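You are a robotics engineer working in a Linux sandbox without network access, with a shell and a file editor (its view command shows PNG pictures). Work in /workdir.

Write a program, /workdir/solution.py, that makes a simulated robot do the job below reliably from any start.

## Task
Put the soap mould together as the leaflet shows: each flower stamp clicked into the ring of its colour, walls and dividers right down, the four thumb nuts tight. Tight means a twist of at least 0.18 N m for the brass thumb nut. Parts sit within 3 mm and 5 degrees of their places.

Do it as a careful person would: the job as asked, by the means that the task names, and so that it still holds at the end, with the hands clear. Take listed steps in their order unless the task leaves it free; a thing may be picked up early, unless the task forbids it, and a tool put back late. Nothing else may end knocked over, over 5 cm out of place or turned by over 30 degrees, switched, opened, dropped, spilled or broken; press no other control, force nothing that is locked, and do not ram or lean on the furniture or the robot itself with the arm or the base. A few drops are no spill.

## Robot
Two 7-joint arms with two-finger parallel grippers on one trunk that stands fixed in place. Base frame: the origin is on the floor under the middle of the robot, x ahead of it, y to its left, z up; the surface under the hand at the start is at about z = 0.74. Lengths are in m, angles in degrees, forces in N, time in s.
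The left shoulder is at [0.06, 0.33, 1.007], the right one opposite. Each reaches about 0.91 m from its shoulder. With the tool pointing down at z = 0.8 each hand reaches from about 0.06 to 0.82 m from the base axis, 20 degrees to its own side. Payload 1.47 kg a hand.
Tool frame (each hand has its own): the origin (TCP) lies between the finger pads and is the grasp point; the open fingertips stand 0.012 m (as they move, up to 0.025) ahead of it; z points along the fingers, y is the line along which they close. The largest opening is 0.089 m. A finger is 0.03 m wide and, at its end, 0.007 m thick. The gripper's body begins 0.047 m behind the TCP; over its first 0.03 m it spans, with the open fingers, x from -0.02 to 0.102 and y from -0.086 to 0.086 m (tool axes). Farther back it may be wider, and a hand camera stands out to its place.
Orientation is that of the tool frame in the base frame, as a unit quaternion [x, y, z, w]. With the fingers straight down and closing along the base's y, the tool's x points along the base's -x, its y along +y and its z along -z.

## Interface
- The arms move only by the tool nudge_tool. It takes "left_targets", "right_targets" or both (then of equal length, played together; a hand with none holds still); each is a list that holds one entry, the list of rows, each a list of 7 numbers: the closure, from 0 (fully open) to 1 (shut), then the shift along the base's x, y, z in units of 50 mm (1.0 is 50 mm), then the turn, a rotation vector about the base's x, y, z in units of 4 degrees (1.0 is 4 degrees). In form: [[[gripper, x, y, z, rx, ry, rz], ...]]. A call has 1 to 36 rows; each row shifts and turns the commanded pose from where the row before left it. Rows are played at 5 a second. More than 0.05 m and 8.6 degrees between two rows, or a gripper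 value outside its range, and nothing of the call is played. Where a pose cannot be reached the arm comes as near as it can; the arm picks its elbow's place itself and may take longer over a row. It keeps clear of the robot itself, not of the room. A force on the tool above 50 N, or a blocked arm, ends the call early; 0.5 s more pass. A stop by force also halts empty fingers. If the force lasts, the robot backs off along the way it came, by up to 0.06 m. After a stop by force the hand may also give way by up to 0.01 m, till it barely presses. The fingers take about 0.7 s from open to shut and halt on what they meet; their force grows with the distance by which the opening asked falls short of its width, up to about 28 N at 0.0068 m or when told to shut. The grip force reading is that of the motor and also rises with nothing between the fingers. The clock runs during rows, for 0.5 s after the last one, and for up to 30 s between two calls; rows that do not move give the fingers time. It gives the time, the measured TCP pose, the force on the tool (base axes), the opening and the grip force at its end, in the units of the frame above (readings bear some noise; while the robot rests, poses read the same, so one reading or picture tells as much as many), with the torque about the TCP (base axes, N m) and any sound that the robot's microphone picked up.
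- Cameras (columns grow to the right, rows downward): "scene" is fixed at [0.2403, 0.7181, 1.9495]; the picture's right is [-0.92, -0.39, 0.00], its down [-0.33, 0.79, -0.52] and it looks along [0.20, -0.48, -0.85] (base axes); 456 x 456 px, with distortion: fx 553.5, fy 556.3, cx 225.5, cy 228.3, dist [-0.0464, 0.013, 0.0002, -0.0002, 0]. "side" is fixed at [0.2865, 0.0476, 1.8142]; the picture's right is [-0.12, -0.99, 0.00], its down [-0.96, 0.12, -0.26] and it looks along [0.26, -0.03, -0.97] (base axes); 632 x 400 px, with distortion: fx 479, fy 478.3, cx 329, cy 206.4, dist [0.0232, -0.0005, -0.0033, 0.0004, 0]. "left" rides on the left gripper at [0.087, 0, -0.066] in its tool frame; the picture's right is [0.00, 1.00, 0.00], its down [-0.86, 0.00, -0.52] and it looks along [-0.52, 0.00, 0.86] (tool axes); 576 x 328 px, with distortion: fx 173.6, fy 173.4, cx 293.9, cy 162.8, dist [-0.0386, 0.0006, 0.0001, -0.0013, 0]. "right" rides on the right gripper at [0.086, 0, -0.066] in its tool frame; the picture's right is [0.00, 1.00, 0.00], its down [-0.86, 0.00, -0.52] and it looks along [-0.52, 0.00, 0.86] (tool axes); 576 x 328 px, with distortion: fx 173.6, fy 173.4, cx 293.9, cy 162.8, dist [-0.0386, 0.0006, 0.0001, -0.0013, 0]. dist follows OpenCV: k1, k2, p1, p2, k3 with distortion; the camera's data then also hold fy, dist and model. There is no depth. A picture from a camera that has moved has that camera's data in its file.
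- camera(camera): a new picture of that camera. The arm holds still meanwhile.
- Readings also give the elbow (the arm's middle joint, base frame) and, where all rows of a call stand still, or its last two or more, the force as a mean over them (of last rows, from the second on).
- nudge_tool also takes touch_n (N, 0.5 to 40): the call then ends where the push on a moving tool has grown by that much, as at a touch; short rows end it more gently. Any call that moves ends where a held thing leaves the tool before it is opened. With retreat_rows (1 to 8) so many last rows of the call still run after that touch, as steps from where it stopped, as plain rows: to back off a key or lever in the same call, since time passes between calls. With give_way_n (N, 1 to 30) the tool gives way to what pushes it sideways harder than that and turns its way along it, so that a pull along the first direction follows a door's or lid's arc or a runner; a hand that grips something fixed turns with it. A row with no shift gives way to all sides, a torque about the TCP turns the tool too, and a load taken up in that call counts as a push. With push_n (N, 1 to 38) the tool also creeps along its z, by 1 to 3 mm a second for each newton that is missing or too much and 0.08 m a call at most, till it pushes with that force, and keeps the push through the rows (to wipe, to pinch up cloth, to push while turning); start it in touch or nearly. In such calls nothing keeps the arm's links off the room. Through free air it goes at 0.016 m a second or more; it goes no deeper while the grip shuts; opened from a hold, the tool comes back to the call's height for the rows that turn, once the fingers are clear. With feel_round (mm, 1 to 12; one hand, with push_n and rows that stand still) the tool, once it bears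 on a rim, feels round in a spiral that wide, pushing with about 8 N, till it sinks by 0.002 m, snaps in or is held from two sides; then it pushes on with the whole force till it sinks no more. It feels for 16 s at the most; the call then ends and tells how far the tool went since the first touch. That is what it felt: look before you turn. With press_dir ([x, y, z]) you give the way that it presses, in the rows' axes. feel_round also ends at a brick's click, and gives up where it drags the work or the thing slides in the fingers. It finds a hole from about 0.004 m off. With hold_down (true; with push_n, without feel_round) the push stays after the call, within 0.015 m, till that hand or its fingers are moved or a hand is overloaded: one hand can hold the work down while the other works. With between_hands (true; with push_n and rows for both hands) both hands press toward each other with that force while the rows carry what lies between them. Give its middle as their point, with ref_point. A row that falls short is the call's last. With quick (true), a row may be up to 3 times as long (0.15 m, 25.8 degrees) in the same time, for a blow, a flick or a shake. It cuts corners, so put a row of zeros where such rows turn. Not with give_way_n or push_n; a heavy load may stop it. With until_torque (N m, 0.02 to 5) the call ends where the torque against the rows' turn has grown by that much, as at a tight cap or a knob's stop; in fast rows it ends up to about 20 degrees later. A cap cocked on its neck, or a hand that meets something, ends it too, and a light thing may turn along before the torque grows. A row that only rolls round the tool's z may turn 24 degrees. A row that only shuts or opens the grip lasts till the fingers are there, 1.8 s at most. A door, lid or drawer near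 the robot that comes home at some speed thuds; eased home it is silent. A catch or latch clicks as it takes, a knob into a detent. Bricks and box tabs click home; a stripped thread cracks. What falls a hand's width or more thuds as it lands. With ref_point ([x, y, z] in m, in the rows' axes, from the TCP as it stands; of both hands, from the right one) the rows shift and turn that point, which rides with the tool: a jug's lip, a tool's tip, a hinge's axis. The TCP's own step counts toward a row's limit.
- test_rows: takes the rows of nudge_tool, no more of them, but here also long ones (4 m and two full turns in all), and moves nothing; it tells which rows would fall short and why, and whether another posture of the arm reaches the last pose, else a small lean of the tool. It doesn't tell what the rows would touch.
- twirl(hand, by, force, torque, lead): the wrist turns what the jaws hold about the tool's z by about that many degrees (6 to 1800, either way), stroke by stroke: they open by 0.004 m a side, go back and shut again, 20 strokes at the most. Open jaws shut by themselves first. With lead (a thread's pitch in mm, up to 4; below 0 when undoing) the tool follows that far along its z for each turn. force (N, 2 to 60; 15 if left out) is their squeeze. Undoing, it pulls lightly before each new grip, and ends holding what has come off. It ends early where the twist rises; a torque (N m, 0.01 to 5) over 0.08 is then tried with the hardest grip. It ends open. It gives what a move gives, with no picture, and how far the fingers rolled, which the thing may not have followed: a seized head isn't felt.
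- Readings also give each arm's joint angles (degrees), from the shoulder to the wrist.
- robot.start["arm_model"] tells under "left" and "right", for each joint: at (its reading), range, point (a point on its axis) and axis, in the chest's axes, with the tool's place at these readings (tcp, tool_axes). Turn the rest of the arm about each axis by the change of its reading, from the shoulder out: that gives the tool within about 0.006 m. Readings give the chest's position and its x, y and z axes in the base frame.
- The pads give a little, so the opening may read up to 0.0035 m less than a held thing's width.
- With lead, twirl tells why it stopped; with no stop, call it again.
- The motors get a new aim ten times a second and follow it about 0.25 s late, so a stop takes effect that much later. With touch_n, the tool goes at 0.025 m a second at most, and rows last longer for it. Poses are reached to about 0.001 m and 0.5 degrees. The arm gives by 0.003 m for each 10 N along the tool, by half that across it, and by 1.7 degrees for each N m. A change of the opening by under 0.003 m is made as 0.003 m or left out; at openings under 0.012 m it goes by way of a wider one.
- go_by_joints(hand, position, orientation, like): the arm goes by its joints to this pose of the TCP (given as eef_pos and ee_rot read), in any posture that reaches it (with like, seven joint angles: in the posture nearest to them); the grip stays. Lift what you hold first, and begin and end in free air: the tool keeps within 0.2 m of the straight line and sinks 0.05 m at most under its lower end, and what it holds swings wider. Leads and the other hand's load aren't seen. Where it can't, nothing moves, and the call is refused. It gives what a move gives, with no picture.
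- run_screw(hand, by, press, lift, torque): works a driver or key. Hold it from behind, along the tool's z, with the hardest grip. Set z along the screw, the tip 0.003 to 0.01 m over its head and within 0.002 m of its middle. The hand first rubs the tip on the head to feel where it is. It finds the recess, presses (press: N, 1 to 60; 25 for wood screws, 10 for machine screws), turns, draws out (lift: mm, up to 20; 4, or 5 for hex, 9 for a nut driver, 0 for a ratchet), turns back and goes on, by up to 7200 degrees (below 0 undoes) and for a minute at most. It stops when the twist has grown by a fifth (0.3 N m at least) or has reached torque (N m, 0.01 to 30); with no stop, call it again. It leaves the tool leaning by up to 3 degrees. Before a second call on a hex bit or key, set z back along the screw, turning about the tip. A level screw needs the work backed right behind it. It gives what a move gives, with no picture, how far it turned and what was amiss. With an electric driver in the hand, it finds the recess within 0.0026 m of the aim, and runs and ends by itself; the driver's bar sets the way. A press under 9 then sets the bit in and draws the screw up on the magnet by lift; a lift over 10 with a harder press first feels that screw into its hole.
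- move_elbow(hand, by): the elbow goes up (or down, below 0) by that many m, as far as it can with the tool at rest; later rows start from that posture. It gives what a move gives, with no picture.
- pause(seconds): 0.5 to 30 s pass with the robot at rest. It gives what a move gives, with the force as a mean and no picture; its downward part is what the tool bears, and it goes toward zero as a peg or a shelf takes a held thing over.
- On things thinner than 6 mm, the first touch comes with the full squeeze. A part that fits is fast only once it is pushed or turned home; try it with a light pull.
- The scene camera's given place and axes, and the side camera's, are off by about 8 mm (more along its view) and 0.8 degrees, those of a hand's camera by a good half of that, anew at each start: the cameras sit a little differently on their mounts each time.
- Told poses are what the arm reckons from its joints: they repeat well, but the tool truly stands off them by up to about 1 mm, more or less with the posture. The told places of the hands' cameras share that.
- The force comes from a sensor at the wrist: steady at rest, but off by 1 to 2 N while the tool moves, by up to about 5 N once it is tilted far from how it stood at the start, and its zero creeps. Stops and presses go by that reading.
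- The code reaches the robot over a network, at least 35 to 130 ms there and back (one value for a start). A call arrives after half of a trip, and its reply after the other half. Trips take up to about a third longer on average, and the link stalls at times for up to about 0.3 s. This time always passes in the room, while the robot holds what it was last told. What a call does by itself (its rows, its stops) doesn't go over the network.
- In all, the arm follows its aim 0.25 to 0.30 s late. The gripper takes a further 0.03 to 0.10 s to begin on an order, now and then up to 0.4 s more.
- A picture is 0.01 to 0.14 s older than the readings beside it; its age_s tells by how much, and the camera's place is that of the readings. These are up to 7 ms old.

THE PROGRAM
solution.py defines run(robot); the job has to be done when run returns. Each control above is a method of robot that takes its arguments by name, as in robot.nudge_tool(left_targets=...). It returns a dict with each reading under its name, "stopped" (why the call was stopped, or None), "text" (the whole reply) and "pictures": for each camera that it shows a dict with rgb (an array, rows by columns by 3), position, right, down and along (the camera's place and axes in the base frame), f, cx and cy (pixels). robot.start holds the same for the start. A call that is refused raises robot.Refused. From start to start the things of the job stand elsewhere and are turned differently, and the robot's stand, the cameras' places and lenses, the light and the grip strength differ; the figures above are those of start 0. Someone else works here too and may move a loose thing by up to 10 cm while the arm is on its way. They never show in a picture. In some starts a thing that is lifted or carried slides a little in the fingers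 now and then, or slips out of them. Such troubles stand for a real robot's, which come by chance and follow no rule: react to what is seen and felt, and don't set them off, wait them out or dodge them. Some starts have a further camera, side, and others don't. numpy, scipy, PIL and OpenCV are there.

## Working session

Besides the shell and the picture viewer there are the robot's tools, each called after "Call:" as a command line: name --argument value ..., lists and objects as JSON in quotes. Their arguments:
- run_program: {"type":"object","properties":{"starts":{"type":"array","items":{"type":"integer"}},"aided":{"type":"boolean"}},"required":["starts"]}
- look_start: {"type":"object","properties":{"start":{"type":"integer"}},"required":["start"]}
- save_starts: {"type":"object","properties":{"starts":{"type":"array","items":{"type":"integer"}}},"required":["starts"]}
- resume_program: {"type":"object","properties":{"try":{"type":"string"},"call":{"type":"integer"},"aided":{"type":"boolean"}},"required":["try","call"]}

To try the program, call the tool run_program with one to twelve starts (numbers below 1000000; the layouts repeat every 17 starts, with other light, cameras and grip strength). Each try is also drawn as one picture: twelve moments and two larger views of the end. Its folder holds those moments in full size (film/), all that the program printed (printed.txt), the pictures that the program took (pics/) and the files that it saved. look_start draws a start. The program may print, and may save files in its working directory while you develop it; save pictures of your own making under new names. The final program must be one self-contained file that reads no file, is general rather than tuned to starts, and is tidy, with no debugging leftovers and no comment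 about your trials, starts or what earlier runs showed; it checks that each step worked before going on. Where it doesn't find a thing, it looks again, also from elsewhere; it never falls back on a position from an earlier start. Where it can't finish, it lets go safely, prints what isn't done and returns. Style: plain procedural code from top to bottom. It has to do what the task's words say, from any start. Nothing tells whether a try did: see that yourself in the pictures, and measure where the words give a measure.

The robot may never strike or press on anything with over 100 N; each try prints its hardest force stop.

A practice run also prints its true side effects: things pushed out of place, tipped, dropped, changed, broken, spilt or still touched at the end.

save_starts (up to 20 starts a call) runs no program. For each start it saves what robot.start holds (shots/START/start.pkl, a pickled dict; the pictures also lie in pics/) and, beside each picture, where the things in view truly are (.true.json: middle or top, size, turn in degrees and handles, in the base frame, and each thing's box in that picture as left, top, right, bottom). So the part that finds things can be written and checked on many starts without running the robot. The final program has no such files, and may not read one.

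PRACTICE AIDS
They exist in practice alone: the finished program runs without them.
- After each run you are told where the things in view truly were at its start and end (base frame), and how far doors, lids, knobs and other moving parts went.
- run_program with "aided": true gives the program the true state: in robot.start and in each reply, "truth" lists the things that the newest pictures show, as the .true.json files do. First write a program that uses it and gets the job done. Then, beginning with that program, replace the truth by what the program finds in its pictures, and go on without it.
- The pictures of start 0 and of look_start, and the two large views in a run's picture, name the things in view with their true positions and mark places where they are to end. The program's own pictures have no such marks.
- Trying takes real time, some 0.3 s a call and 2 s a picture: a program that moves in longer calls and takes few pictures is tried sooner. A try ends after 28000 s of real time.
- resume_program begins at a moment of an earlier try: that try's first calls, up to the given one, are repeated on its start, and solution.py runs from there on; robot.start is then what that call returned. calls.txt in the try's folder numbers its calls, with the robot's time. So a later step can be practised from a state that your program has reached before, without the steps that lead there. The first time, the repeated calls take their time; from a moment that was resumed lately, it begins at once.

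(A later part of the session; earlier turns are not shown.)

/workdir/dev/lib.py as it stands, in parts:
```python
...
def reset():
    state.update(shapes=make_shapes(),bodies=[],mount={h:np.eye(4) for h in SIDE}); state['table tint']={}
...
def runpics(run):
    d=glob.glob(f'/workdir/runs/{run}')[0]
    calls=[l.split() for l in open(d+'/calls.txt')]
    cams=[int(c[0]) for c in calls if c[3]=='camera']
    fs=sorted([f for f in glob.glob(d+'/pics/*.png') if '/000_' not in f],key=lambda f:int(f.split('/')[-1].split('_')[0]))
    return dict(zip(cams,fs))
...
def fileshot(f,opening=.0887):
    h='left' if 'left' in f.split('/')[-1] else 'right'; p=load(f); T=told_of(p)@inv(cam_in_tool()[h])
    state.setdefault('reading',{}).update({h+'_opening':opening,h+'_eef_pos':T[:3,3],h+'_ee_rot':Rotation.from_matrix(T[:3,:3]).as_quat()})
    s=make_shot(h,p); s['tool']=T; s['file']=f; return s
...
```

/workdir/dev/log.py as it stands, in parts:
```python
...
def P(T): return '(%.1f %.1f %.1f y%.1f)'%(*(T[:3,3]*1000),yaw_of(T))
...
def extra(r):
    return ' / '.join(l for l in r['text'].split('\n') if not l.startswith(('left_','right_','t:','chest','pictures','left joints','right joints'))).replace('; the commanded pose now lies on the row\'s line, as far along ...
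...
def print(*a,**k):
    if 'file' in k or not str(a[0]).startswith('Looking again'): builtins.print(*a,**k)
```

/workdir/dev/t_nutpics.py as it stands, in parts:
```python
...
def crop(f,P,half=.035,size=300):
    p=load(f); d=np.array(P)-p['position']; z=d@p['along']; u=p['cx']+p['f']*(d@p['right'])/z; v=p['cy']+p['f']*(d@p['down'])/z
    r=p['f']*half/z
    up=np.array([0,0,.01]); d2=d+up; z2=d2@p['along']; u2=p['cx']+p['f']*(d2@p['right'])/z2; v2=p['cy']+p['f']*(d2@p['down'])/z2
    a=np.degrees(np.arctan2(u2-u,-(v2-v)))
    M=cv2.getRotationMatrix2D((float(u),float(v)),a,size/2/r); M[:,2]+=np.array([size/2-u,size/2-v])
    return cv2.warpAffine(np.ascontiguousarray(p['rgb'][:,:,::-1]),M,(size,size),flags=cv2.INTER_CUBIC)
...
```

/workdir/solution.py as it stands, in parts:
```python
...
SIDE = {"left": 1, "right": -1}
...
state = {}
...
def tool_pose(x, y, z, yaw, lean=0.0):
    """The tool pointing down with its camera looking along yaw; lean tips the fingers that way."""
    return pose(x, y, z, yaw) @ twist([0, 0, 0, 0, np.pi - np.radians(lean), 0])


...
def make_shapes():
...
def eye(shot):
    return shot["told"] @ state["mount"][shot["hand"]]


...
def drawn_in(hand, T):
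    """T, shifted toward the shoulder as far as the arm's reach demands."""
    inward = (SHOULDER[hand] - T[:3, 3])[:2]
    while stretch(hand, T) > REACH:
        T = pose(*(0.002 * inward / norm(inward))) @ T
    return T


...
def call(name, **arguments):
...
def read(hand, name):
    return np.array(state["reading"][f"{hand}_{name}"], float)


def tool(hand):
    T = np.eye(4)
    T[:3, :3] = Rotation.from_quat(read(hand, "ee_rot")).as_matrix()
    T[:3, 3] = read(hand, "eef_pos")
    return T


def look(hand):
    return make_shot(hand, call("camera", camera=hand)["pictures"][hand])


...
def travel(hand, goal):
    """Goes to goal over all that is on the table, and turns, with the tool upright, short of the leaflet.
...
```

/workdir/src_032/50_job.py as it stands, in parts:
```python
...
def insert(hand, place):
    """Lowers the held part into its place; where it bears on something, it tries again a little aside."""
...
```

View /workdir/dev/v.png

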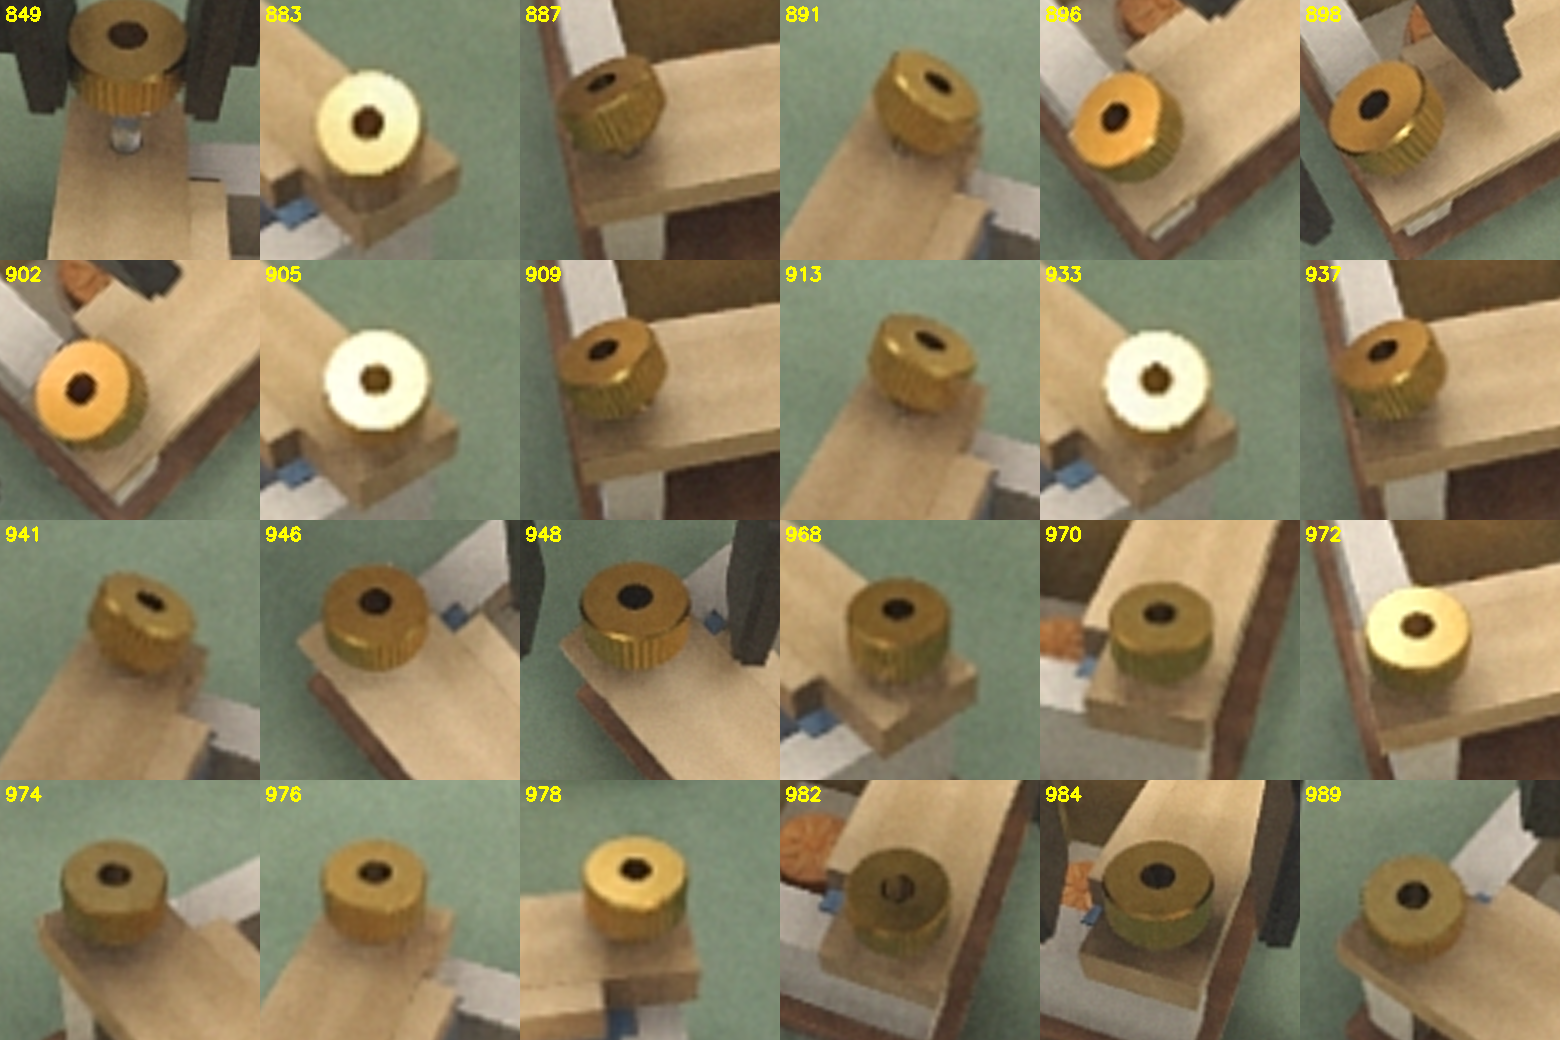

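```bash
cd /workdir/dev; cat > t_nutall.py <<'E'
from t_nutpics import *
reset(); rows=[]
for d in sorted(glob.glob('/workdir/runs/%s_*'%sys.argv[1])):
    run=d.split('/')[-1]; calls=[l.split() for l in open(d+'/calls.txt')]; ps=runpics(run); ims=[]; txt=[]
    for i,c in enumerate(calls[:-2]):
        if c[3]=='twirl' and calls[i+2][3]=='camera':
            n=int(calls[i+2][0]); T=fileshot(ps[n])['tool']; P=T[:3,3].copy(); P[2]=.825
            j=i; ds=[]
            while calls[j][3]=='twirl': ds.insert(0,round(float(calls[j][1])-float(calls[j-1][1]))); j-=1
            txt.append((round(T[2,3]*1000-50,1),ds))
            im=crop(ps[n],P,size=190); cv2.putText(im,run[9:]+':'+str(n),(5,20),0,.5,(0,255,255),1); ims.append(im)
    print(run,txt)
    if len(ims)>4: ims=ims[:3]+ims[-1:]
    while len(ims)<4: ims.append(np.zeros((190,190,3),np.uint8))
    rows.append(np.hstack(ims))
if len(rows)%2: rows.append(rows[0]*0)
cv2.imwrite('v.png',np.vstack([np.hstack(rows[i:i+2]) for i in range(0,len(rows),2)]))
E
python3 t_nutall.py 032; python3 t_nutall.py 031;  python3 t_nutall.py 033
```

```text
032_start221 [(np.float64(846.2), [63, 59, 24]), (np.float64(847.8), [62, 62, 34]), (np.float64(849.6), [63, 59, 22]), (np.float64(847.0), [61, 60, 34])]
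032_start222 [(np.float64(846.5), [61, 60, 33]), (np.float64(847.6), [61, 60, 33]), (np.float64(847.8), [59, 70, 23]), (np.float64(846.1), [61, 71, 23])]
032_start225 [(np.float64(847.4), [63, 60, 35]), (np.float64(846.2), [62, 60, 24]), (np.float64(845.3), [61, 60, 34]), (np.float64(846.2), [60, 60, 34])]
032_start226 [(np.float64(849.0), [61, 60, 34]), (np.float64(849.1), [63, 59, 23]), (np.float64(847.0), [60, 60, 35]), (np.float64(849.9), [61, 60, 34])]
032_start227 [(np.float64(847.0), [63, 60, 23]), (np.float64(846.5), [63, 60, 23]), (np.float64(847.0), [60, 60, 34]), (np.float64(845.8), [60, 60, 35])]
032_start228 [(np.float64(845.4), [62, 60, 23]), (np.float64(847.9), [63, 60, 33]), (np.float64(847.8), [60, 59, 33]), (np.float64(848.8), [61, 60, 33])]
032_start231 [(np.float64(847.1), [63, 60, 24]), (np.float64(846.9), [61, 60, 34]), (np.float64(848.0), [64, 60, 32]), (np.float64(846.8), [65, 60, 22])]
032_start232 [(np.float64(847.0), [65, 60, 24]), (np.float64(845.9), [63, 59, 23]), (np.float64(846.7), [61, 60, 32]), (np.float64(845.9), [61, 60, 34])]
032_start234 [(np.float64(846.1), [63, 59, 22]), (np.float64(845.0), [61, 59, 34]), (np.float64(849.0), [59, 59, 34]), (np.float64(844.5), [59, 59, 34])]
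032_start235 [(np.float64(847.6), [64, 60, 44]), (np.float64(845.4), [64, 59, 22]), (np.float64(847.8), [65, 62, 24]), (np.float64(845.9), [63, 61, 24])]
032_start236 [(np.float64(846.5), [65, 60, 23]), (np.float64(846.5), [64, 61, 22]), (np.float64(848.9), [64, 61, 33]), (np.float64(846.9), [65, 61, 32])]
032_start85010 [(np.float64(847.0), [62, 61, 34]), (np.float64(848.1), [64, 60, 22]), (np.float64(848.2), [62, 60, 44]), (np.float64(846.0), [65, 60, 23])]
031_start170007 [(np.float64(847.5), [64, 59, 24]), (np.float64(846.5), [64, 60, 23]), (np.float64(847.0), [62, 60, 33]), (np.float64(846.5), [64, 60, 24])]
031_start1705 [(np.float64(845.5), [64, 60, 24]), (np.float64(848.9), [62, 60, 45]), (np.float64(847.3), [62, 60, 33]), (np.float64(845.1), [61, 60, 35])]
031_start1716 [(np.float64(846.6), [64, 60, 23]), (np.float64(845.4), [63, 60, 34]), (np.float64(847.2), [62, 60, 33]), (np.float64(847.8), [64, 60, 22])]
031_start212 [(np.float64(845.9), [63, 77]), (np.float64(845.0), [64, 60, 23]), (np.float64(846.7), [59, 60, 35]), (np.float64(846.7), [64, 60, 23])]
031_start213 [(np.float64(847.8), [63, 60, 23]), (np.float64(846.0), [62, 59, 23]), (np.float64(846.6), [62, 77]), (np.float64(847.3), [62, 59, 33])]
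031_start214 [(np.float64(845.6), [64, 61, 34]), (np.float64(850.0), [62, 60, 43]), (np.float64(848.2), [63, 60, 24]), (np.float64(848.3), [64, 60, 22])]
031_start215 [(np.float64(846.4), [61, 59, 33]), (np.float64(845.8), [63, 59, 24]), (np.float64(846.3), [63, 60, 24]), (np.float64(846.2), [60, 60, 34])]
031_start219 [(np.float64(845.3), [64, 60, 23]), (np.float64(848.3), [63, 60, 24]), (np.float64(848.1), [63, 60, 24]), (np.float64(846.9), [63, 61, 32])]
031_start3406 [(np.float64(846.1), [63, 60, 23]), (np.float64(847.8), [62, 59, 24]), (np.float64(846.2), [62, 59, 23]), (np.float64(847.6), [62, 59, 24])]
031_start51000 [(np.float64(844.7), [62, 61, 34]), (np.float64(845.6), [62, 60, 34]), (np.float64(848.0), [64, 60, 22]), (np.float64(846.0), [63, 60, 24])]
031_start68001 [(np.float64(847.2), [64, 60, 24]), (np.float64(851.7), [64, 60, 24]), (np.float64(846.3), [62, 61, 35]), (np.float64(846.9), [63, 61, 23])]
031_start85010 []
033_start119015 [(np.float64(842.8), [64, 60, 21]), (np.float64(846.4), [62, 69, 22]), (np.float64(845.1), [62, 60, 25]), (np.float64(847.6), [62, 60, 32])]
033_start240 [(np.float64(844.0), [61, 60, 34]), (np.float64(846.1), [63, 60, 24]), (np.float64(845.9), [64, 61, 24]), (np.float64(845.0), [61, 61, 34])]
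033_start241 [(np.float64(847.3), [59, 60, 35]), (np.float64(849.2), [62, 60, 34]), (np.float64(847.3), [63, 60, 33]), (np.float64(848.3), [60, 60, 34])]
033_start243 [(np.float64(845.7), [64, 60, 24]), (np.float64(846.9), [62, 60, 46]), (np.float64(849.6), [62, 60, 34]), (np.float64(846.9), [62, 59, 34])]
033_start245 [(np.float64(847.8), [64, 59, 24]), (np.float64(849.3), [65, 60, 23]), (np.float64(848.5), [61, 60, 34]), (np.float64(846.6), [62, 60, 34])]
033_start246 [(np.float64(847.6), [64, 60, 23]), (np.float64(848.6), [63, 60, 24]), (np.float64(847.5), [64, 60, 24]), (np.float64(846.1), [12]), (np.float64(847.2), [61, 21])]
033_start247 [(np.float64(846.0), [65, 62, 23]), (np.float64(847.2), [62, 61, 24]), (np.float64(846.8), [65, 62, 24]), (np.float64(847.8), [61, 60, 34])]
033_start248 [(np.float64(846.5), [62, 62, 34]), (np.float64(848.0), [60, 60, 34]), (np.float64(846.6), [62, 60, 34]), (np.float64(848.6), [64, 60, 22])]
033_start250 [(np.float64(847.0), [59, 60, 34]), (np.float64(847.7), [63, 59, 33]), (np.float64(846.4), [60, 60, 34]), (np.float64(846.8), [60, 60, 34])]
033_start252 [(np.float64(844.5), [66, 59, 24]), (np.float64(847.1), [64, 60, 23]), (np.float64(846.4), [60, 61, 35]), (np.float64(851.3), [64, 60, 44])]
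033_start254 [(np.float64(846.3), [64, 61, 23]), (np.float64(846.5), [64, 60, 24]), (np.float64(849.0), [62, 60, 33]), (np.float64(850.5), [64, 60, 33])]
033_start34017 [(np.float64(845.8), [62, 60, 24]), (np.float64(846.1), [59, 60, 34]), (np.float64(846.2), [62, 60, 34]), (np.float64(847.7), [62, 60, 24])]
```

View /workdir/dev/v.png

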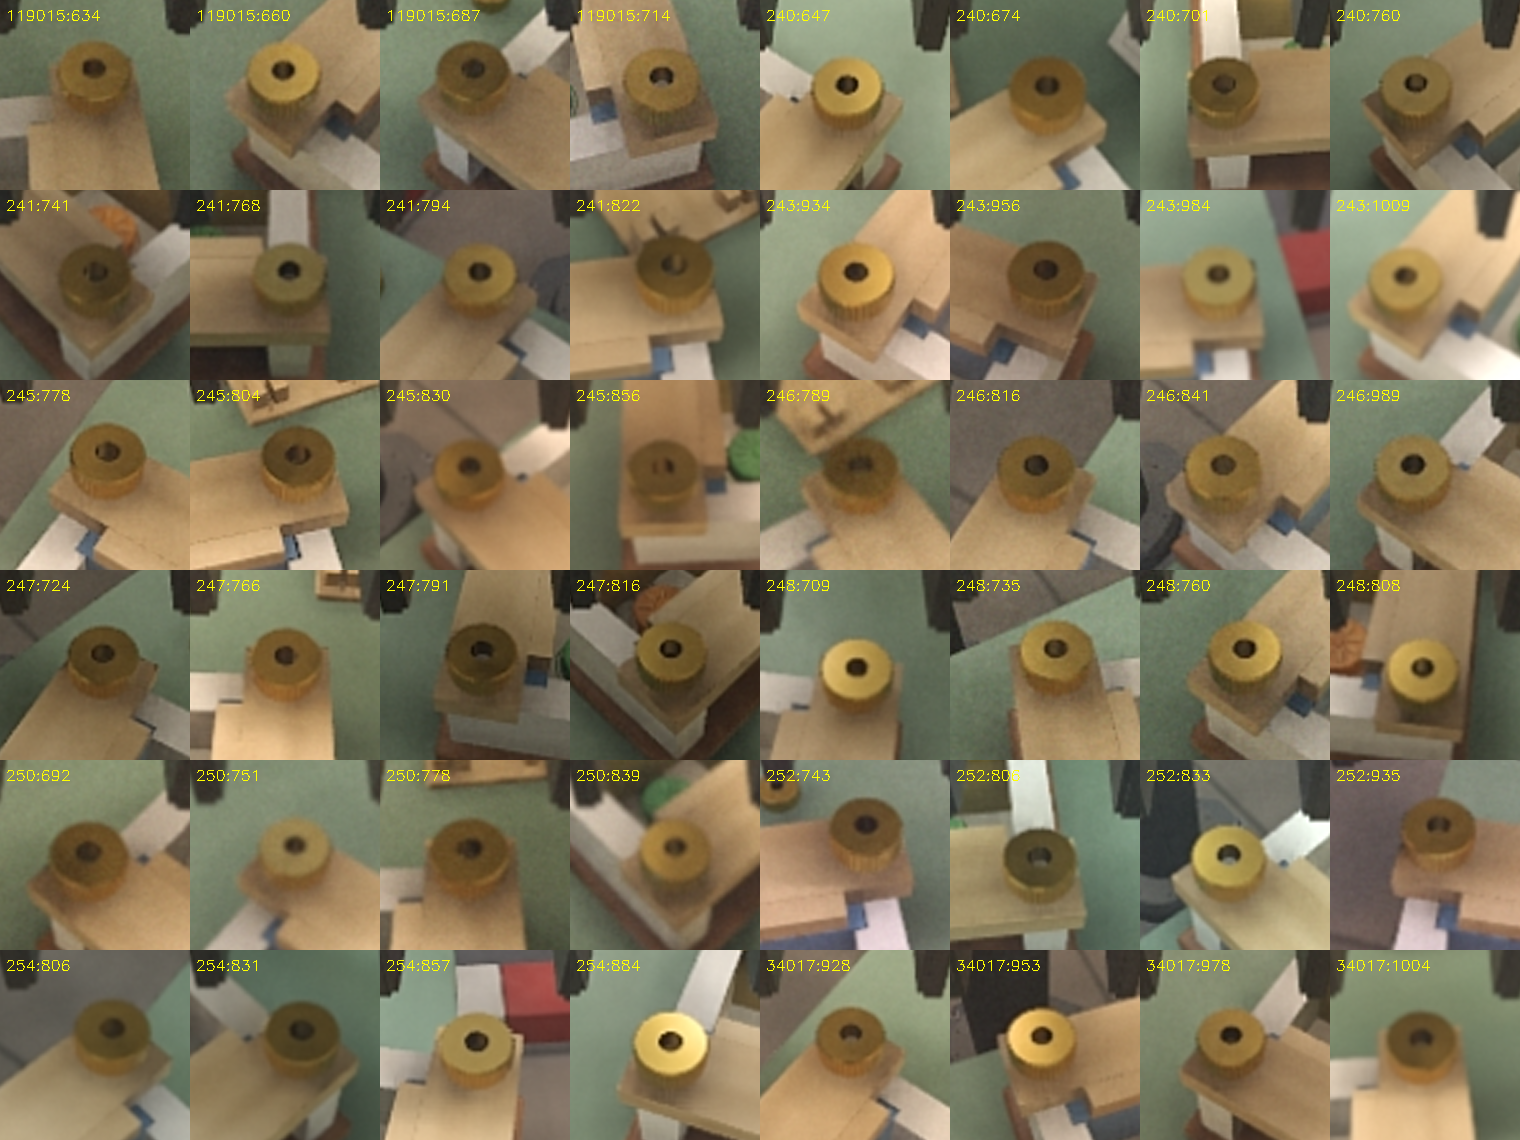

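```bash
cd /workdir; cat src/40_motion.py; cat dev/log.py; cat dev/build.sh
```

```text
# ---------------------------------------------------------------- moving the arms

def call(name, **arguments):
    try:
        reply = getattr(state["robot"], name)(**arguments)
    except state["robot"].Refused as refusal:
        raise Trouble(f"{name} was refused: {refusal}")
    if "left_eef_pos" in reply:
        state["reading"] = reply
    state["snapped"] |= "snap" in str(reply.get("heard"))
    return reply


def read(hand, name):
    return np.array(state["reading"][f"{hand}_{name}"], float)


def tool(hand):
    T = np.eye(4)
    T[:3, :3] = Rotation.from_quat(read(hand, "ee_rot")).as_matrix()
    T[:3, 3] = read(hand, "eef_pos")
    return T


def look(hand):
    return make_shot(hand, call("camera", camera=hand)["pictures"][hand])


def route(start, goal, step, turn=None):
    """Poses from start to goal, with a rest there."""
    turn = wrap(yaw_of(goal) - yaw_of(start)) if turn is None else turn
    shift = (goal - start)[:3, 3]
    first, last = (untwist(inv(untilted(T)) @ T) for T in (start, goal))
    count = int(max(1, np.ceil(norm(shift) / step), np.ceil(np.hypot(turn, np.degrees(norm(last - first))) / 8)))
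    return [tool_pose(*(start[:3, 3] + k * shift), yaw_of(start) + k * turn) @ twist(first + k * (last - first))
            for k in np.arange(1, count + 1) / count] + [goal]


def winding(hand, goal):
    """How far the tool turns to goal, the way round that keeps the wrist's last joint off its ends."""
    start = state["aim"][hand]
    now = bearing(hand, start) + 180 + SIDE[hand] * read(hand, "joint angles")[6]
    return bearing(hand, goal) + (yaw_of(goal) - bearing(hand, goal)) % 360 - now - wrap(yaw_of(start) - now)


def play(hand, poses, **options):
    """Sends the tool through these poses; tells why it stopped short, if it did."""
    for i in range(0, len(poses), 36):
        rows = []
        for T in poses[i:i + 36]:
            aim = state["aim"][hand]
            turn = Rotation.from_matrix(T[:3, :3] @ aim[:3, :3].T).as_rotvec(degrees=True)
            rows.append([float(v) for v in (state["closure"][hand], *(T - aim)[:3, 3] / 0.05, *turn / 4)])
            state["aim"][hand] = T
        reply = call("nudge_tool", **{f"{hand}_targets": [rows]}, **options)
        if reply["stopped"] or "out of reach" in reply["text"]:
            state["aim"][hand] = tool(hand)
            return reply["stopped"] or "out of reach"


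def move(hand, poses, **options):
    """A run through free air, as far out as the arm reaches."""
    poses = [drawn_in(hand, T) for T in poses]
    for _ in range(2):
        stopped = play(hand, poses, **options)
        state["aim"][hand] = tool(hand)
        miss = norm((tool(hand) - poses[-1])[:3, 3])
        if stopped or miss > 0.025:
            raise Trouble(f"the {hand} arm did not get to its place ({stopped})")
        if miss < 0.0015:
            break
        poses = route(tool(hand), poses[-1], 0.01)


def rise(hand, by):
    """Goes up, along the pads."""
    start = state["aim"][hand]
    move(hand, route(start, pose(*by * way_in(start)) @ start, 0.015))


def way_round(hand, start, goal):
    """Two points by which a nut gets from start to goal, away from the table's edge and the mould's cavities."""
    spots = [start[:3, 3], goal[:3, 3]]
    for x, y in product(np.arange(0.34, 0.72, 0.04), np.arange(-0.2, 0.55, 0.05) * SIDE[hand]):
        if stretch(hand, tool_pose(x, y, goal[2, 3], 0)) < EASY_REACH:
            spots.append((x, y, goal[2, 3]))
    ways = np.array([(spots[0], b, c, spots[1]) for b, c in product(spots, spots)])
    legs = np.diff(ways, axis=1)
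    points = ways[:, :3] + np.linspace(0.03, 0.97, 16)[:, None, None, None] * legs
    outside = (np.abs(apply(inv(state["board"]["pose"]), points)[..., :2]) - (0.13, 0.11)).max(3)
    high = outside < 0.06
    risk = 0.1 + 0.1 * high + (outside < -0.01) + np.exp(-inland(points) / np.where(high, 0.1, 0.03))
    return ways[(risk.mean(0) * norm(legs, axis=2)).sum(1).argmin(), 1:3, :2]


def skim(poses, points, bodies):
    """The same way, but no higher than these points of the tool need to clear the table and the bodies."""
    heights = []
    for T in poses:
        below = apply(raised(T, -0.005), points)
        while below[:, 2].min() > TABLE + 0.018 and gap(below, bodies) > 0.015 and not near_leaflet(below):
            T, below = raised(T, -0.005), below - (0, 0, 0.005)
        heights.append(T[2, 3])
    low = [at_height(T, z) for T, z in zip(poses, maximum_filter1d(heights, 3))]
    return low[:1] + [T for a, b in zip(low, low[1:]) for T in route(a, b, 0.022)[:-1]]


def travel(hand, goal):
    """Goes to goal over all that is on the table, and turns, with the tool upright, short of the leaflet.

    A part that could roll away is carried low.
    """
    start, part, points = state["aim"][hand], state["load"][hand], gripper_points(0)
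    kind, step = part and part["kind"], 0.04
    if part:
        points = np.vstack([gripper_points(part["way"]["thick"]), outline(dict(part, pose=part["held"]))])
        step = 0.02 if kind in ROUND else 0.03
    a, d = (raised(T, max(0, CLEAR_Z - min(apply(U, points)[:, 2].min() for U in (T, untilted(T)))))
            for T in (start, goal))
    via = way_round(hand, a, d) if kind == "nut" else [(min(T[0, 3], TURN_X), T[1, 3]) for T in (a, d)]
    b, c = (tool_pose(x, y, T[2, 3], yaw_of(T)) for T, (x, y) in zip((a, d), via))
    poses = [a] + route(a, b, step)[:-1] + route(b, c, step, winding(hand, goal))[:-1] + route(c, d, step)[:-1]
    if kind in ROUND and max(a[2, 2], d[2, 2]) < -0.95 and not state["lost"]:
        poses = skim(poses, points, others(part, within=2))
    move(hand, route(start, poses[0], 0.02) + poses[1:] + poses[-1:] + route(poses[-1], goal, 0.02))


def feel_to(hand, goal):
    """Goes straight to goal, slowly, and stops at a touch."""
    move(hand, route(state["aim"][hand], goal, 0.005), touch_n=6)


def set_posture(hand, goal):
    """Goes to goal by the joints, with the elbow up."""
    wound = (yaw_of(goal) - bearing(hand, goal)) % 360
    like = [-SIDE[hand] * bearing(hand, goal), 0, 0, 110, 0, 70, SIDE[hand] * (wound - 180)]
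    call("go_by_joints", hand=hand, position=goal[:3, 3].tolist(), like=[float(q) for q in like],
         orientation=Rotation.from_matrix(goal[:3, :3]).as_quat().tolist())
    state["aim"][hand] = tool(hand)


def rest_pose(hand):
    return tool_pose(0.42, 0.42 * SIDE[hand], 1.04, 270 * SIDE[hand])


def park(hand):
    if norm((tool(hand) - rest_pose(hand))[:3, 3]) > 0.03:
        travel(hand, rest_pose(hand))


def use(hand):
    """Takes the other arm out of the way, and brings this one's elbow back up if it has swung round."""
    park(OTHER[hand])
    state["busy"] = hand
    if abs(read(hand, "joint angles")[0]) > 85:
        park(hand)
        set_posture(hand, rest_pose(hand))


def settle(hand, goal):
    """Corrects the aim till the tool reads goal; a small hop gets each correction past the arm's dead band."""
    for _ in range(4):
        miss = untwist(inv(tool(hand)) @ goal)
        if norm(miss[:2]) < 0.0003 and abs(miss[2]) < 0.0007 and np.degrees(norm(miss[3:])) < 0.2:
            break
        aim = state["aim"][hand] @ twist(miss)
        stopped = play(hand, route(state["aim"][hand], raised(aim, 0.003), 0.01)[:-1] + [aim] * 2)
        if stopped:
            raise Trouble(f"the {hand} arm did not get to its place ({stopped})")


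def set_opening(hand, width):
    state["closure"][hand] = float(np.clip(1 - width / WIDEST, 0, 1))
    play(hand, [state["aim"][hand]] * 2)


def bear_down(hand, force, floor):
    """Sinks in small steps, giving way sideways, till the tool bears with this force, is at floor or hears a snap."""
    zero, state["snapped"] = read(hand, "wrist_force"), False
    inward = (SHOULDER[hand] - tool(hand)[:3, 3])[:2]
    for _ in range(80):
        push = read(hand, "wrist_force") - zero
        if push[2] > force or tool(hand)[2, 3] < floor or state["snapped"]:
            break
        step = np.clip((force - push[2]) * 0.0004, 0.0012, 0.004)
        aside = 0.0003 * push[:2] * (norm(push[:2]) > 1.2)
        if push[2] > 3:  # under a load the arm would wander outward
            aside += 0.35 * step * inward / norm(inward)
        if play(hand, [pose(*aside, -step) @ state["aim"][hand]]):
            break
    play(hand, route(state["aim"][hand], tool(hand), 0.01))
    state["aim"][hand] = tool(hand)




# ================= dev logging
import pickle, time, traceback
np.set_printoptions(precision=1,suppress=True,linewidth=250)
N=[0]; SKIP_TWIRL=False
def mm(T): return untwist(T)*([1000]*3+[57.296]*3)
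def P(T): return '(%.1f %.1f %.1f y%.1f)'%(*(T[:3,3]*1000),yaw_of(T))
def note(*a): print('#%d t%.0f'%(N[0],state['reading']['t']),*a,flush=True,file=open('log.txt','a'))
def extra(r):
    return ' / '.join(l for l in r['text'].split('\n') if not l.startswith(('left_','right_','t:','chest','pictures','left joints','right joints'))).replace('; the commanded pose now lies on the row\'s line, as far along as the tool got','')[:400]
def hook(name):
    def deco(f):
        old=globals()[name]; globals()[name]=lambda *a,**k: f(old,*a,**k)
    return deco
TRACE=[]
@hook('call')
def _(old,name,**k):
    N[0]+=1; r=old(name,**k); e=extra(r) if name!='camera' else ''
    h=state['busy'] or 'left'
    if e: note('   !',name,P(tool(h)),'o%.1f'%(read(h,'opening')*1000),e)
    TRACE.append((tool(h)[2,3]*1000,*read(h,'wrist_force')))
    return r
SH=[]
@hook('agreement')
def _(old,shots,b):
    r=old(shots,b); SH.append((b['kind'],r)); return r
@hook('measure')
def _(old,shots,b,reaches=(5,3,2)):
    T=b['pose']; SH.clear(); r=old(shots,b,reaches)
    if len(reaches)==4 or len(shots)==6 and r<.8: note('   measure',b['kind'],mm(inv(T)@b['pose'])[[0,1,2,5]],*['%.2f/%d'%x for _,x in SH])
    return r
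@hook('measure_mould')
def _(old,shots,groups=()):
    T=state['board']['pose']; Ts=[g[0][0]['pose'] for g in groups]; r=old(shots,groups)
    note('   mould',mm(inv(T)@state['board']['pose'])[[0,1,2,5]],'%.2f'%r,*['| %s %s %.2f/%d'%(g[0][0]['kind'],mm(inv(t)@g[0][0]['pose']),*agreement(shots,g[0][0])) for g,t in zip(groups,Ts)])
    return r
@hook('calibrate')
def _(old,h,shots):
    r=old(h,shots); note('calibrate',h,'%.2f'%r,mm(state['mount'][h]),P(state['board']['pose'])); return r
@hook('survey')
def _(old):
    t=time.process_time(); old(); note('survey cpu%.0f'%(time.process_time()-t),state['rings'][::2],*['%s %.0f,%.0f,%.0f;'%(b['kind'],*b['pose'][:2,3]*1000,yaw_of(b['pose'])) for b in state['bodies']],'LOST',[b['kind'] for b in state['lost']])
@hook('bear_down')
def _(old,h,force,floor):
    TRACE.clear(); z=read(h,'wrist_force'); old(h,force,floor); T=np.array(TRACE); T[:,1:]-=z
    note('   bear',force,'floor%.1f'%(floor*1000),'end',P(tool(h)),'side%.1f'%norm(T[:,1:3],axis=1).max(),'n%d'%len(T),' '.join('%.1f:%.0f'%(a,d) for a,b,c,d in T[-9:]))
def saver():
    pickle.dump({k:v for k,v in state.items() if k not in('robot','reading','shapes')},open('state%d.pkl'%N[0],'wb'))
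def Q(p): return '%s %s @%s %s'%(p['kind'],p.get('colour','')[:3],np.rint(centre(p)*1000).astype(int),np.rint(attitude(p['pose'])).astype(int))
def W(w):
    T=inv(w['held']); return '%s c%.1f g%s tilt%.0f o%.0f'%(w['hand'],w['cost'],P(w['grip']),np.degrees(np.arccos(np.clip(-w['grip'][2,2],-1,1))),w['opening']*1000)+(' <= '+W(w['first']) if 'first' in w else '')
@hook('fit_part')
def _(old,part,way,place):
    note('== FIT',Q(part),'->',P(state['board']['pose']@place),W(way)); return old(part,way,place)
@hook('shift_part')
def _(old,part,way,spot):
    note('== SHIFT',Q(part),'->',Q(dict(part,pose=spot)),W(way)); return old(part,way,spot)
@hook('do_next')
def _(old):
    saver(); return old()
@hook('shift_board')
def _(old,goal):
    note('== BOARD',P(state['board']['pose']),'->',P(goal)); old(goal); note('   board at',P(state['board']['pose']))
@hook('spans')
def _(old,h,t):
    r=old(h,t)
    if not r: note('   NOT HELD o%.1f'%(read(h,'opening')*1000))
    return r
@hook('seek')
def _(old,shots,part,around):
    t=time.process_time(); r=old(shots,part,around); note('   seek',r,Q(part),'%.2f/%d'%agreement(shots,part),'cpu%.0f'%(time.process_time()-t)); return r
@hook('look_round')
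def _(old,point):
    r=old(point); note('== ROUND',np.rint(np.array(point[:2])*1000)); keep('round',6,point=point); return r
@hook('fit_load')
def _(old,shots,h):
    p=state['load'][h]
    try: return old(shots,h)
    finally:
        d=mm(inv(tool(h))@p['pose']@inv(p['way']['held'])); a=agreement(shots,p); note('   load',d,'%.2f/%d'%a)
        if a[0]<.65 or abs(d).max()>2.5: keep('load',len(shots))
@hook('set_posture')
def _(old,h,g):
    q=read(h,'joint angles')[0]
    if abs(q)>85 and N[0]>3: note('== POSTURE',h,q)
    return old(h,g)
@hook('put_back')
def _(old,h):
    note('== PUT BACK',h); return old(h)
@hook('hand_over')
def _(old,part,way):
    note('== HAND OVER'); saver(); return old(part,way)
_init=Trouble.__init__
def _t(self,*a): _init(self,*a); note('TROUBLE',a[0].split(';')[0].replace('arm did not get to its place ',''),[f.name for f in traceback.extract_stack()[4:-1] if f.name not in('_','<lambda>')][-5:]); keep('trouble',3)
Trouble.__init__=_t
PICS={}
@hook('make_shot')
def _(old,h,p):
    PICS[N[0]]=(h,dict(p,rgb=cv2.imencode('.png',np.asarray(p['rgb']))[1]),float(read(h,'opening')),tool(h))
    for k in sorted(PICS)[:-30]: del PICS[k]
    return old(h,p)
def keep(tag,count,**more):
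    pickle.dump(dict(pics=[PICS[k] for k in sorted(PICS)[-count:]],state={k:v for k,v in state.items() if k not in('robot','shapes','reading')},
                     reading={k:v for k,v in state['reading'].items() if k!='pictures'},**more),open('%s%d.pkl'%(tag,N[0]),'wb'))
import builtins
def print(*a,**k):
    if 'file' in k or not str(a[0]).startswith('Looking again'): builtins.print(*a,**k)
#!/bin/sh
cd /workdir; cat src/*.py "$@" > solution.py; python3 -m py_compile solution.py
```

```bash
cd /workdir; cp solution.py solution_033.py.bak; cp -r src src_033; cat > dev/x_nut.py <<'E'

def run(robot):
    state.update({"robot": robot, "reading": robot.start, "shapes": make_shapes(), "random": np.random.default_rng(0),
                  "bodies": [], "lost": [], "part": None, "tried": [], "busy": 'right', "snapped": False, "setbacks": 0,
                  "table tint": {}, "mount": dict.fromkeys(SIDE, np.eye(4)),
                  "closure": {'left':0.0,'right':1.0}, "load": dict.fromkeys(SIDE)})
    state["aim"] = {hand: tool(hand) for hand in SIDE}
    def tell(tag): print(tag,P(tool('right')),read('right','wrist_force'),read('right','moment')*1000,'o%.1f'%(read('right','opening')*1000))
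    tell('start')
    T=tool('right')
    goal=drawn_in('left',tool_pose(T[0,3]-0.17,T[1,3]+0.03,0.90,0,50))
    travel('left',goal)
    look('left'); look('right')
    for i in range(8):
        r=call("twirl", hand='right', by=120 if i<6 else 1800, force=15, torque=0.25, lead=1.25)
        tell(str(r['stopped'])+extra(r)); look('left'); look('right')
E
dev/build.sh dev/log.py dev/x_nut.py
```

```text
(no output)
```

Call:
resume_program --try "033_start246" --call 860

```text
start 246: the program ran to its end; ended at 1828 s after 28 calls; force stops 0; side effects: none; picture: runs/034_start246/film.png
truly, at the start (base frame, m): soap mould board middle [0.679, 0.062, 0.783], turned -175.0 degrees; long side wall middle [0.48, 0.306, 0.762], turned -83.0 degrees; blue end wall middle [0.721, -0.106, 0.762], turned -8.0 degrees; wooden clamp bar middle [0.767, -0.244, 0.746], turned -89.0 degrees; long side wall middle [0.541, 0.406, 0.762], turned 92.0 degrees; blue end wall middle [0.789, -0.17, 0.762], turned 15.0 degrees; wooden clamp bar middle [0.843, -0.354, 0.746], turned -102.0 degrees; long divider with two notches middle [0.646, 0.273, 0.77], turned -77.0 degrees; cross divider with one notch middle [0.703, 0.286, 0.77], turned -77.0 degrees; cross divider with one notch middle [0.759, 0.298, 0.77], turned -77.0 degrees; orange flower stamp middle [0.474, -0.16, 0.747], turned -11.0 degrees; orange flower stamp middle [0.566, -0.371, 0.747], turned 130.0 degrees; purple flower stamp middle [0.479, -0.27, 0.747], turned -151.0 degrees; purple flower stamp middle [0.502, -0.052, 0.747], turned -121.0 degrees; green flower stamp middle [0.497, -0.342, 0.747], turned 19.0 degrees; green flower stamp middle [0.551, -0.246, 0.747], turned 119.0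 degrees
truly, at the end (base frame, m): soap mould board middle [0.541, 0.033, 0.783], turned -174.0 degrees; long side wall middle [0.549, -0.054, 0.782], turned 5.0 degrees; blue end wall middle [0.454, 0.026, 0.782], turned -85.0 degrees; wooden clamp bar middle [0.643, 0.044, 0.811], turned 6.0 degrees; long side wall middle [0.533, 0.121, 0.782], turned -174.0 degrees; blue end wall middle [0.628, 0.042, 0.782], turned 95.0 degrees; wooden clamp bar middle [0.439, 0.024, 0.811], turned -174.0 degrees; long divider with two notches middle [0.541, 0.033, 0.782], turned 5.0 degrees; cross divider with one notch middle [0.514, 0.031, 0.783], turned -85.0 degrees; cross divider with one notch middle [0.568, 0.036, 0.783], turned -85.0 degrees; orange flower stamp middle [0.592, 0.079, 0.767], turned -8.0 degrees; orange flower stamp middle [0.6, -0.001, 0.767], turned 135.0 degrees; purple flower stamp middle [0.545, -0.006, 0.767], turned 155.0 degrees; purple flower stamp middle [0.537, 0.073, 0.767], turned -70.0 degrees; green flower stamp middle [0.49, -0.012, 0.767], turned 24.0 degrees; green flower stamp middle [0.482, 0.068, 0.767], turned 124.0 degrees
start (656.9 -44.1 855.4 y-84.7) [ 0.3 -0.6  0.8] [180.  70.  20.] o26.5
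Nonefingers rolled: 120.0 / strokes: 2 (657.2 -43.8 855.0 y155.4) [-0.1 -0.6  0.1] [140.  20.  30.] o39.7
Nonefingers rolled: 120.0 / strokes: 2 (658.0 -43.3 854.6 y35.3) [-0.2 -0.6  0.1] [150. -10.  20.] o40.7
the grip shut on nothingfingers rolled: 0.0 / strokes: 0 / stopped: the grip shut on nothing (657.7 -43.0 851.3 y155.2) [ 0.4 -0.5  0.1] [130.  90.  20.] o0.0
the jaws are shut, and hold nothingfingers rolled: 0.0 / strokes: 0 / stopped: the jaws are shut, and hold nothing (657.8 -43.0 851.3 y155.2) [ 0.3 -0.2  0.2] [80. 80. 20.] o0.0
the jaws are shut, and hold nothingfingers rolled: 0.0 / strokes: 0 / stopped: the jaws are shut, and hold nothing (657.7 -43.0 851.3 y155.2) [ 0.3 -0.5 -0.1] [130.  70.  20.] o0.0
the jaws are shut, and hold nothingfingers rolled: 0.0 / strokes: 0 / stopped: the jaws are shut, and hold nothing (657.8 -43.0 851.3 y155.2) [ 0.4 -0.5  0. ] [130.  90.  20.] o0.0
the jaws are shut, and hold nothingfingers rolled: 0.0 / strokes: 0 / stopped: the jaws are shut, and hold nothing (657.7 -43.0 851.3 y155.2) [ 0.4 -0.4  0.1] [120.  90.  20.] o0.0
the jaws are shut, and hold nothingfingers rolled: 0.0 / strokes: 0 / stopped: the jaws are shut, and hold nothing (657.8 -43.0 851.3 y155.2) [ 0.4 -0.3  0. ] [90. 80. 20.] o0.0
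```

```bash
cd /workdir; dev/build.sh; cmp solution.py solution_033.py.bak && echo same; ls runs/034_start246 runs/034_start246/pics; cat runs/034_start246/calls.txt | tail -30; cd dev; python3 - <<'E'
from t_nutpics import *
fs=sorted(glob.glob('/workdir/runs/034_start246/pics/*.png'),key=lambda f:int(f.split('/')[-1].split('_')[0]))[-18:]
print([f.split('/')[-1] for f in fs])
P=[.657,-.042,.83]
L=[crop(f,P,.04,380) for f in fs if 'left' in f.split('/')[-1]][:4]; R=[crop(f,P,.04,380) for f in fs if 'right' in f.split('/')[-1]][:4]
cv2.imwrite('v.png',np.vstack([np.hstack(L),np.hstack(R)]))
E
```

```text
same
runs/034_start246:
calls.txt
film
film.png
log.txt
pics
printed.txt
solution.py

runs/034_start246/pics:
924_left.json
924_left.png
925_right.json
925_right.png
927_left.json
927_left.png
928_right.json
928_right.png
930_left.json
930_left.png
931_right.json
931_right.png
933_left.json
933_left.png
934_right.json
934_right.png
936_left.json
936_left.png
937_right.json
937_right.png
939_left.json
939_left.png
940_right.json
940_right.png
942_left.json
942_left.png
943_right.json
943_right.png
945_left.json
945_left.png
946_right.json
946_right.png
948_left.json
948_left.png
949_right.json
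949_right.png
859 1772.5 s nudge_tool
860 1773.5 s nudge_tool
861 1781.8 s nudge_tool
862 1784.7 s nudge_tool
863 1784.8 s camera
864 1784.9 s camera
865 1792.7 s twirl
866 1792.8 s camera
867 1792.9 s camera
868 1800.7 s twirl
869 1800.8 s camera
870 1800.9 s camera
871 1816.3 s twirl
872 1816.4 s camera
873 1816.5 s camera
874 1818.7 s twirl
875 1818.8 s camera
876 1818.9 s camera
877 1821.1 s twirl
878 1821.2 s camera
879 1821.3 s camera
880 1823.5 s twirl
881 1823.6 s camera
882 1823.7 s camera
883 1825.9 s twirl
884 1826.0 s camera
885 1826.1 s camera
886 1828.2 s twirl
887 1828.3 s camera
888 1828.5 s camera
['924_left.png', '925_right.png', '927_left.png', '928_right.png', '930_left.png', '931_right.png', '933_left.png', '934_right.png', '936_left.png', '937_right.png', '939_left.png', '940_right.png', '942_left.png', '943_right.png', '945_left.png', '946_right.png', '948_left.png', '949_right.png']
```

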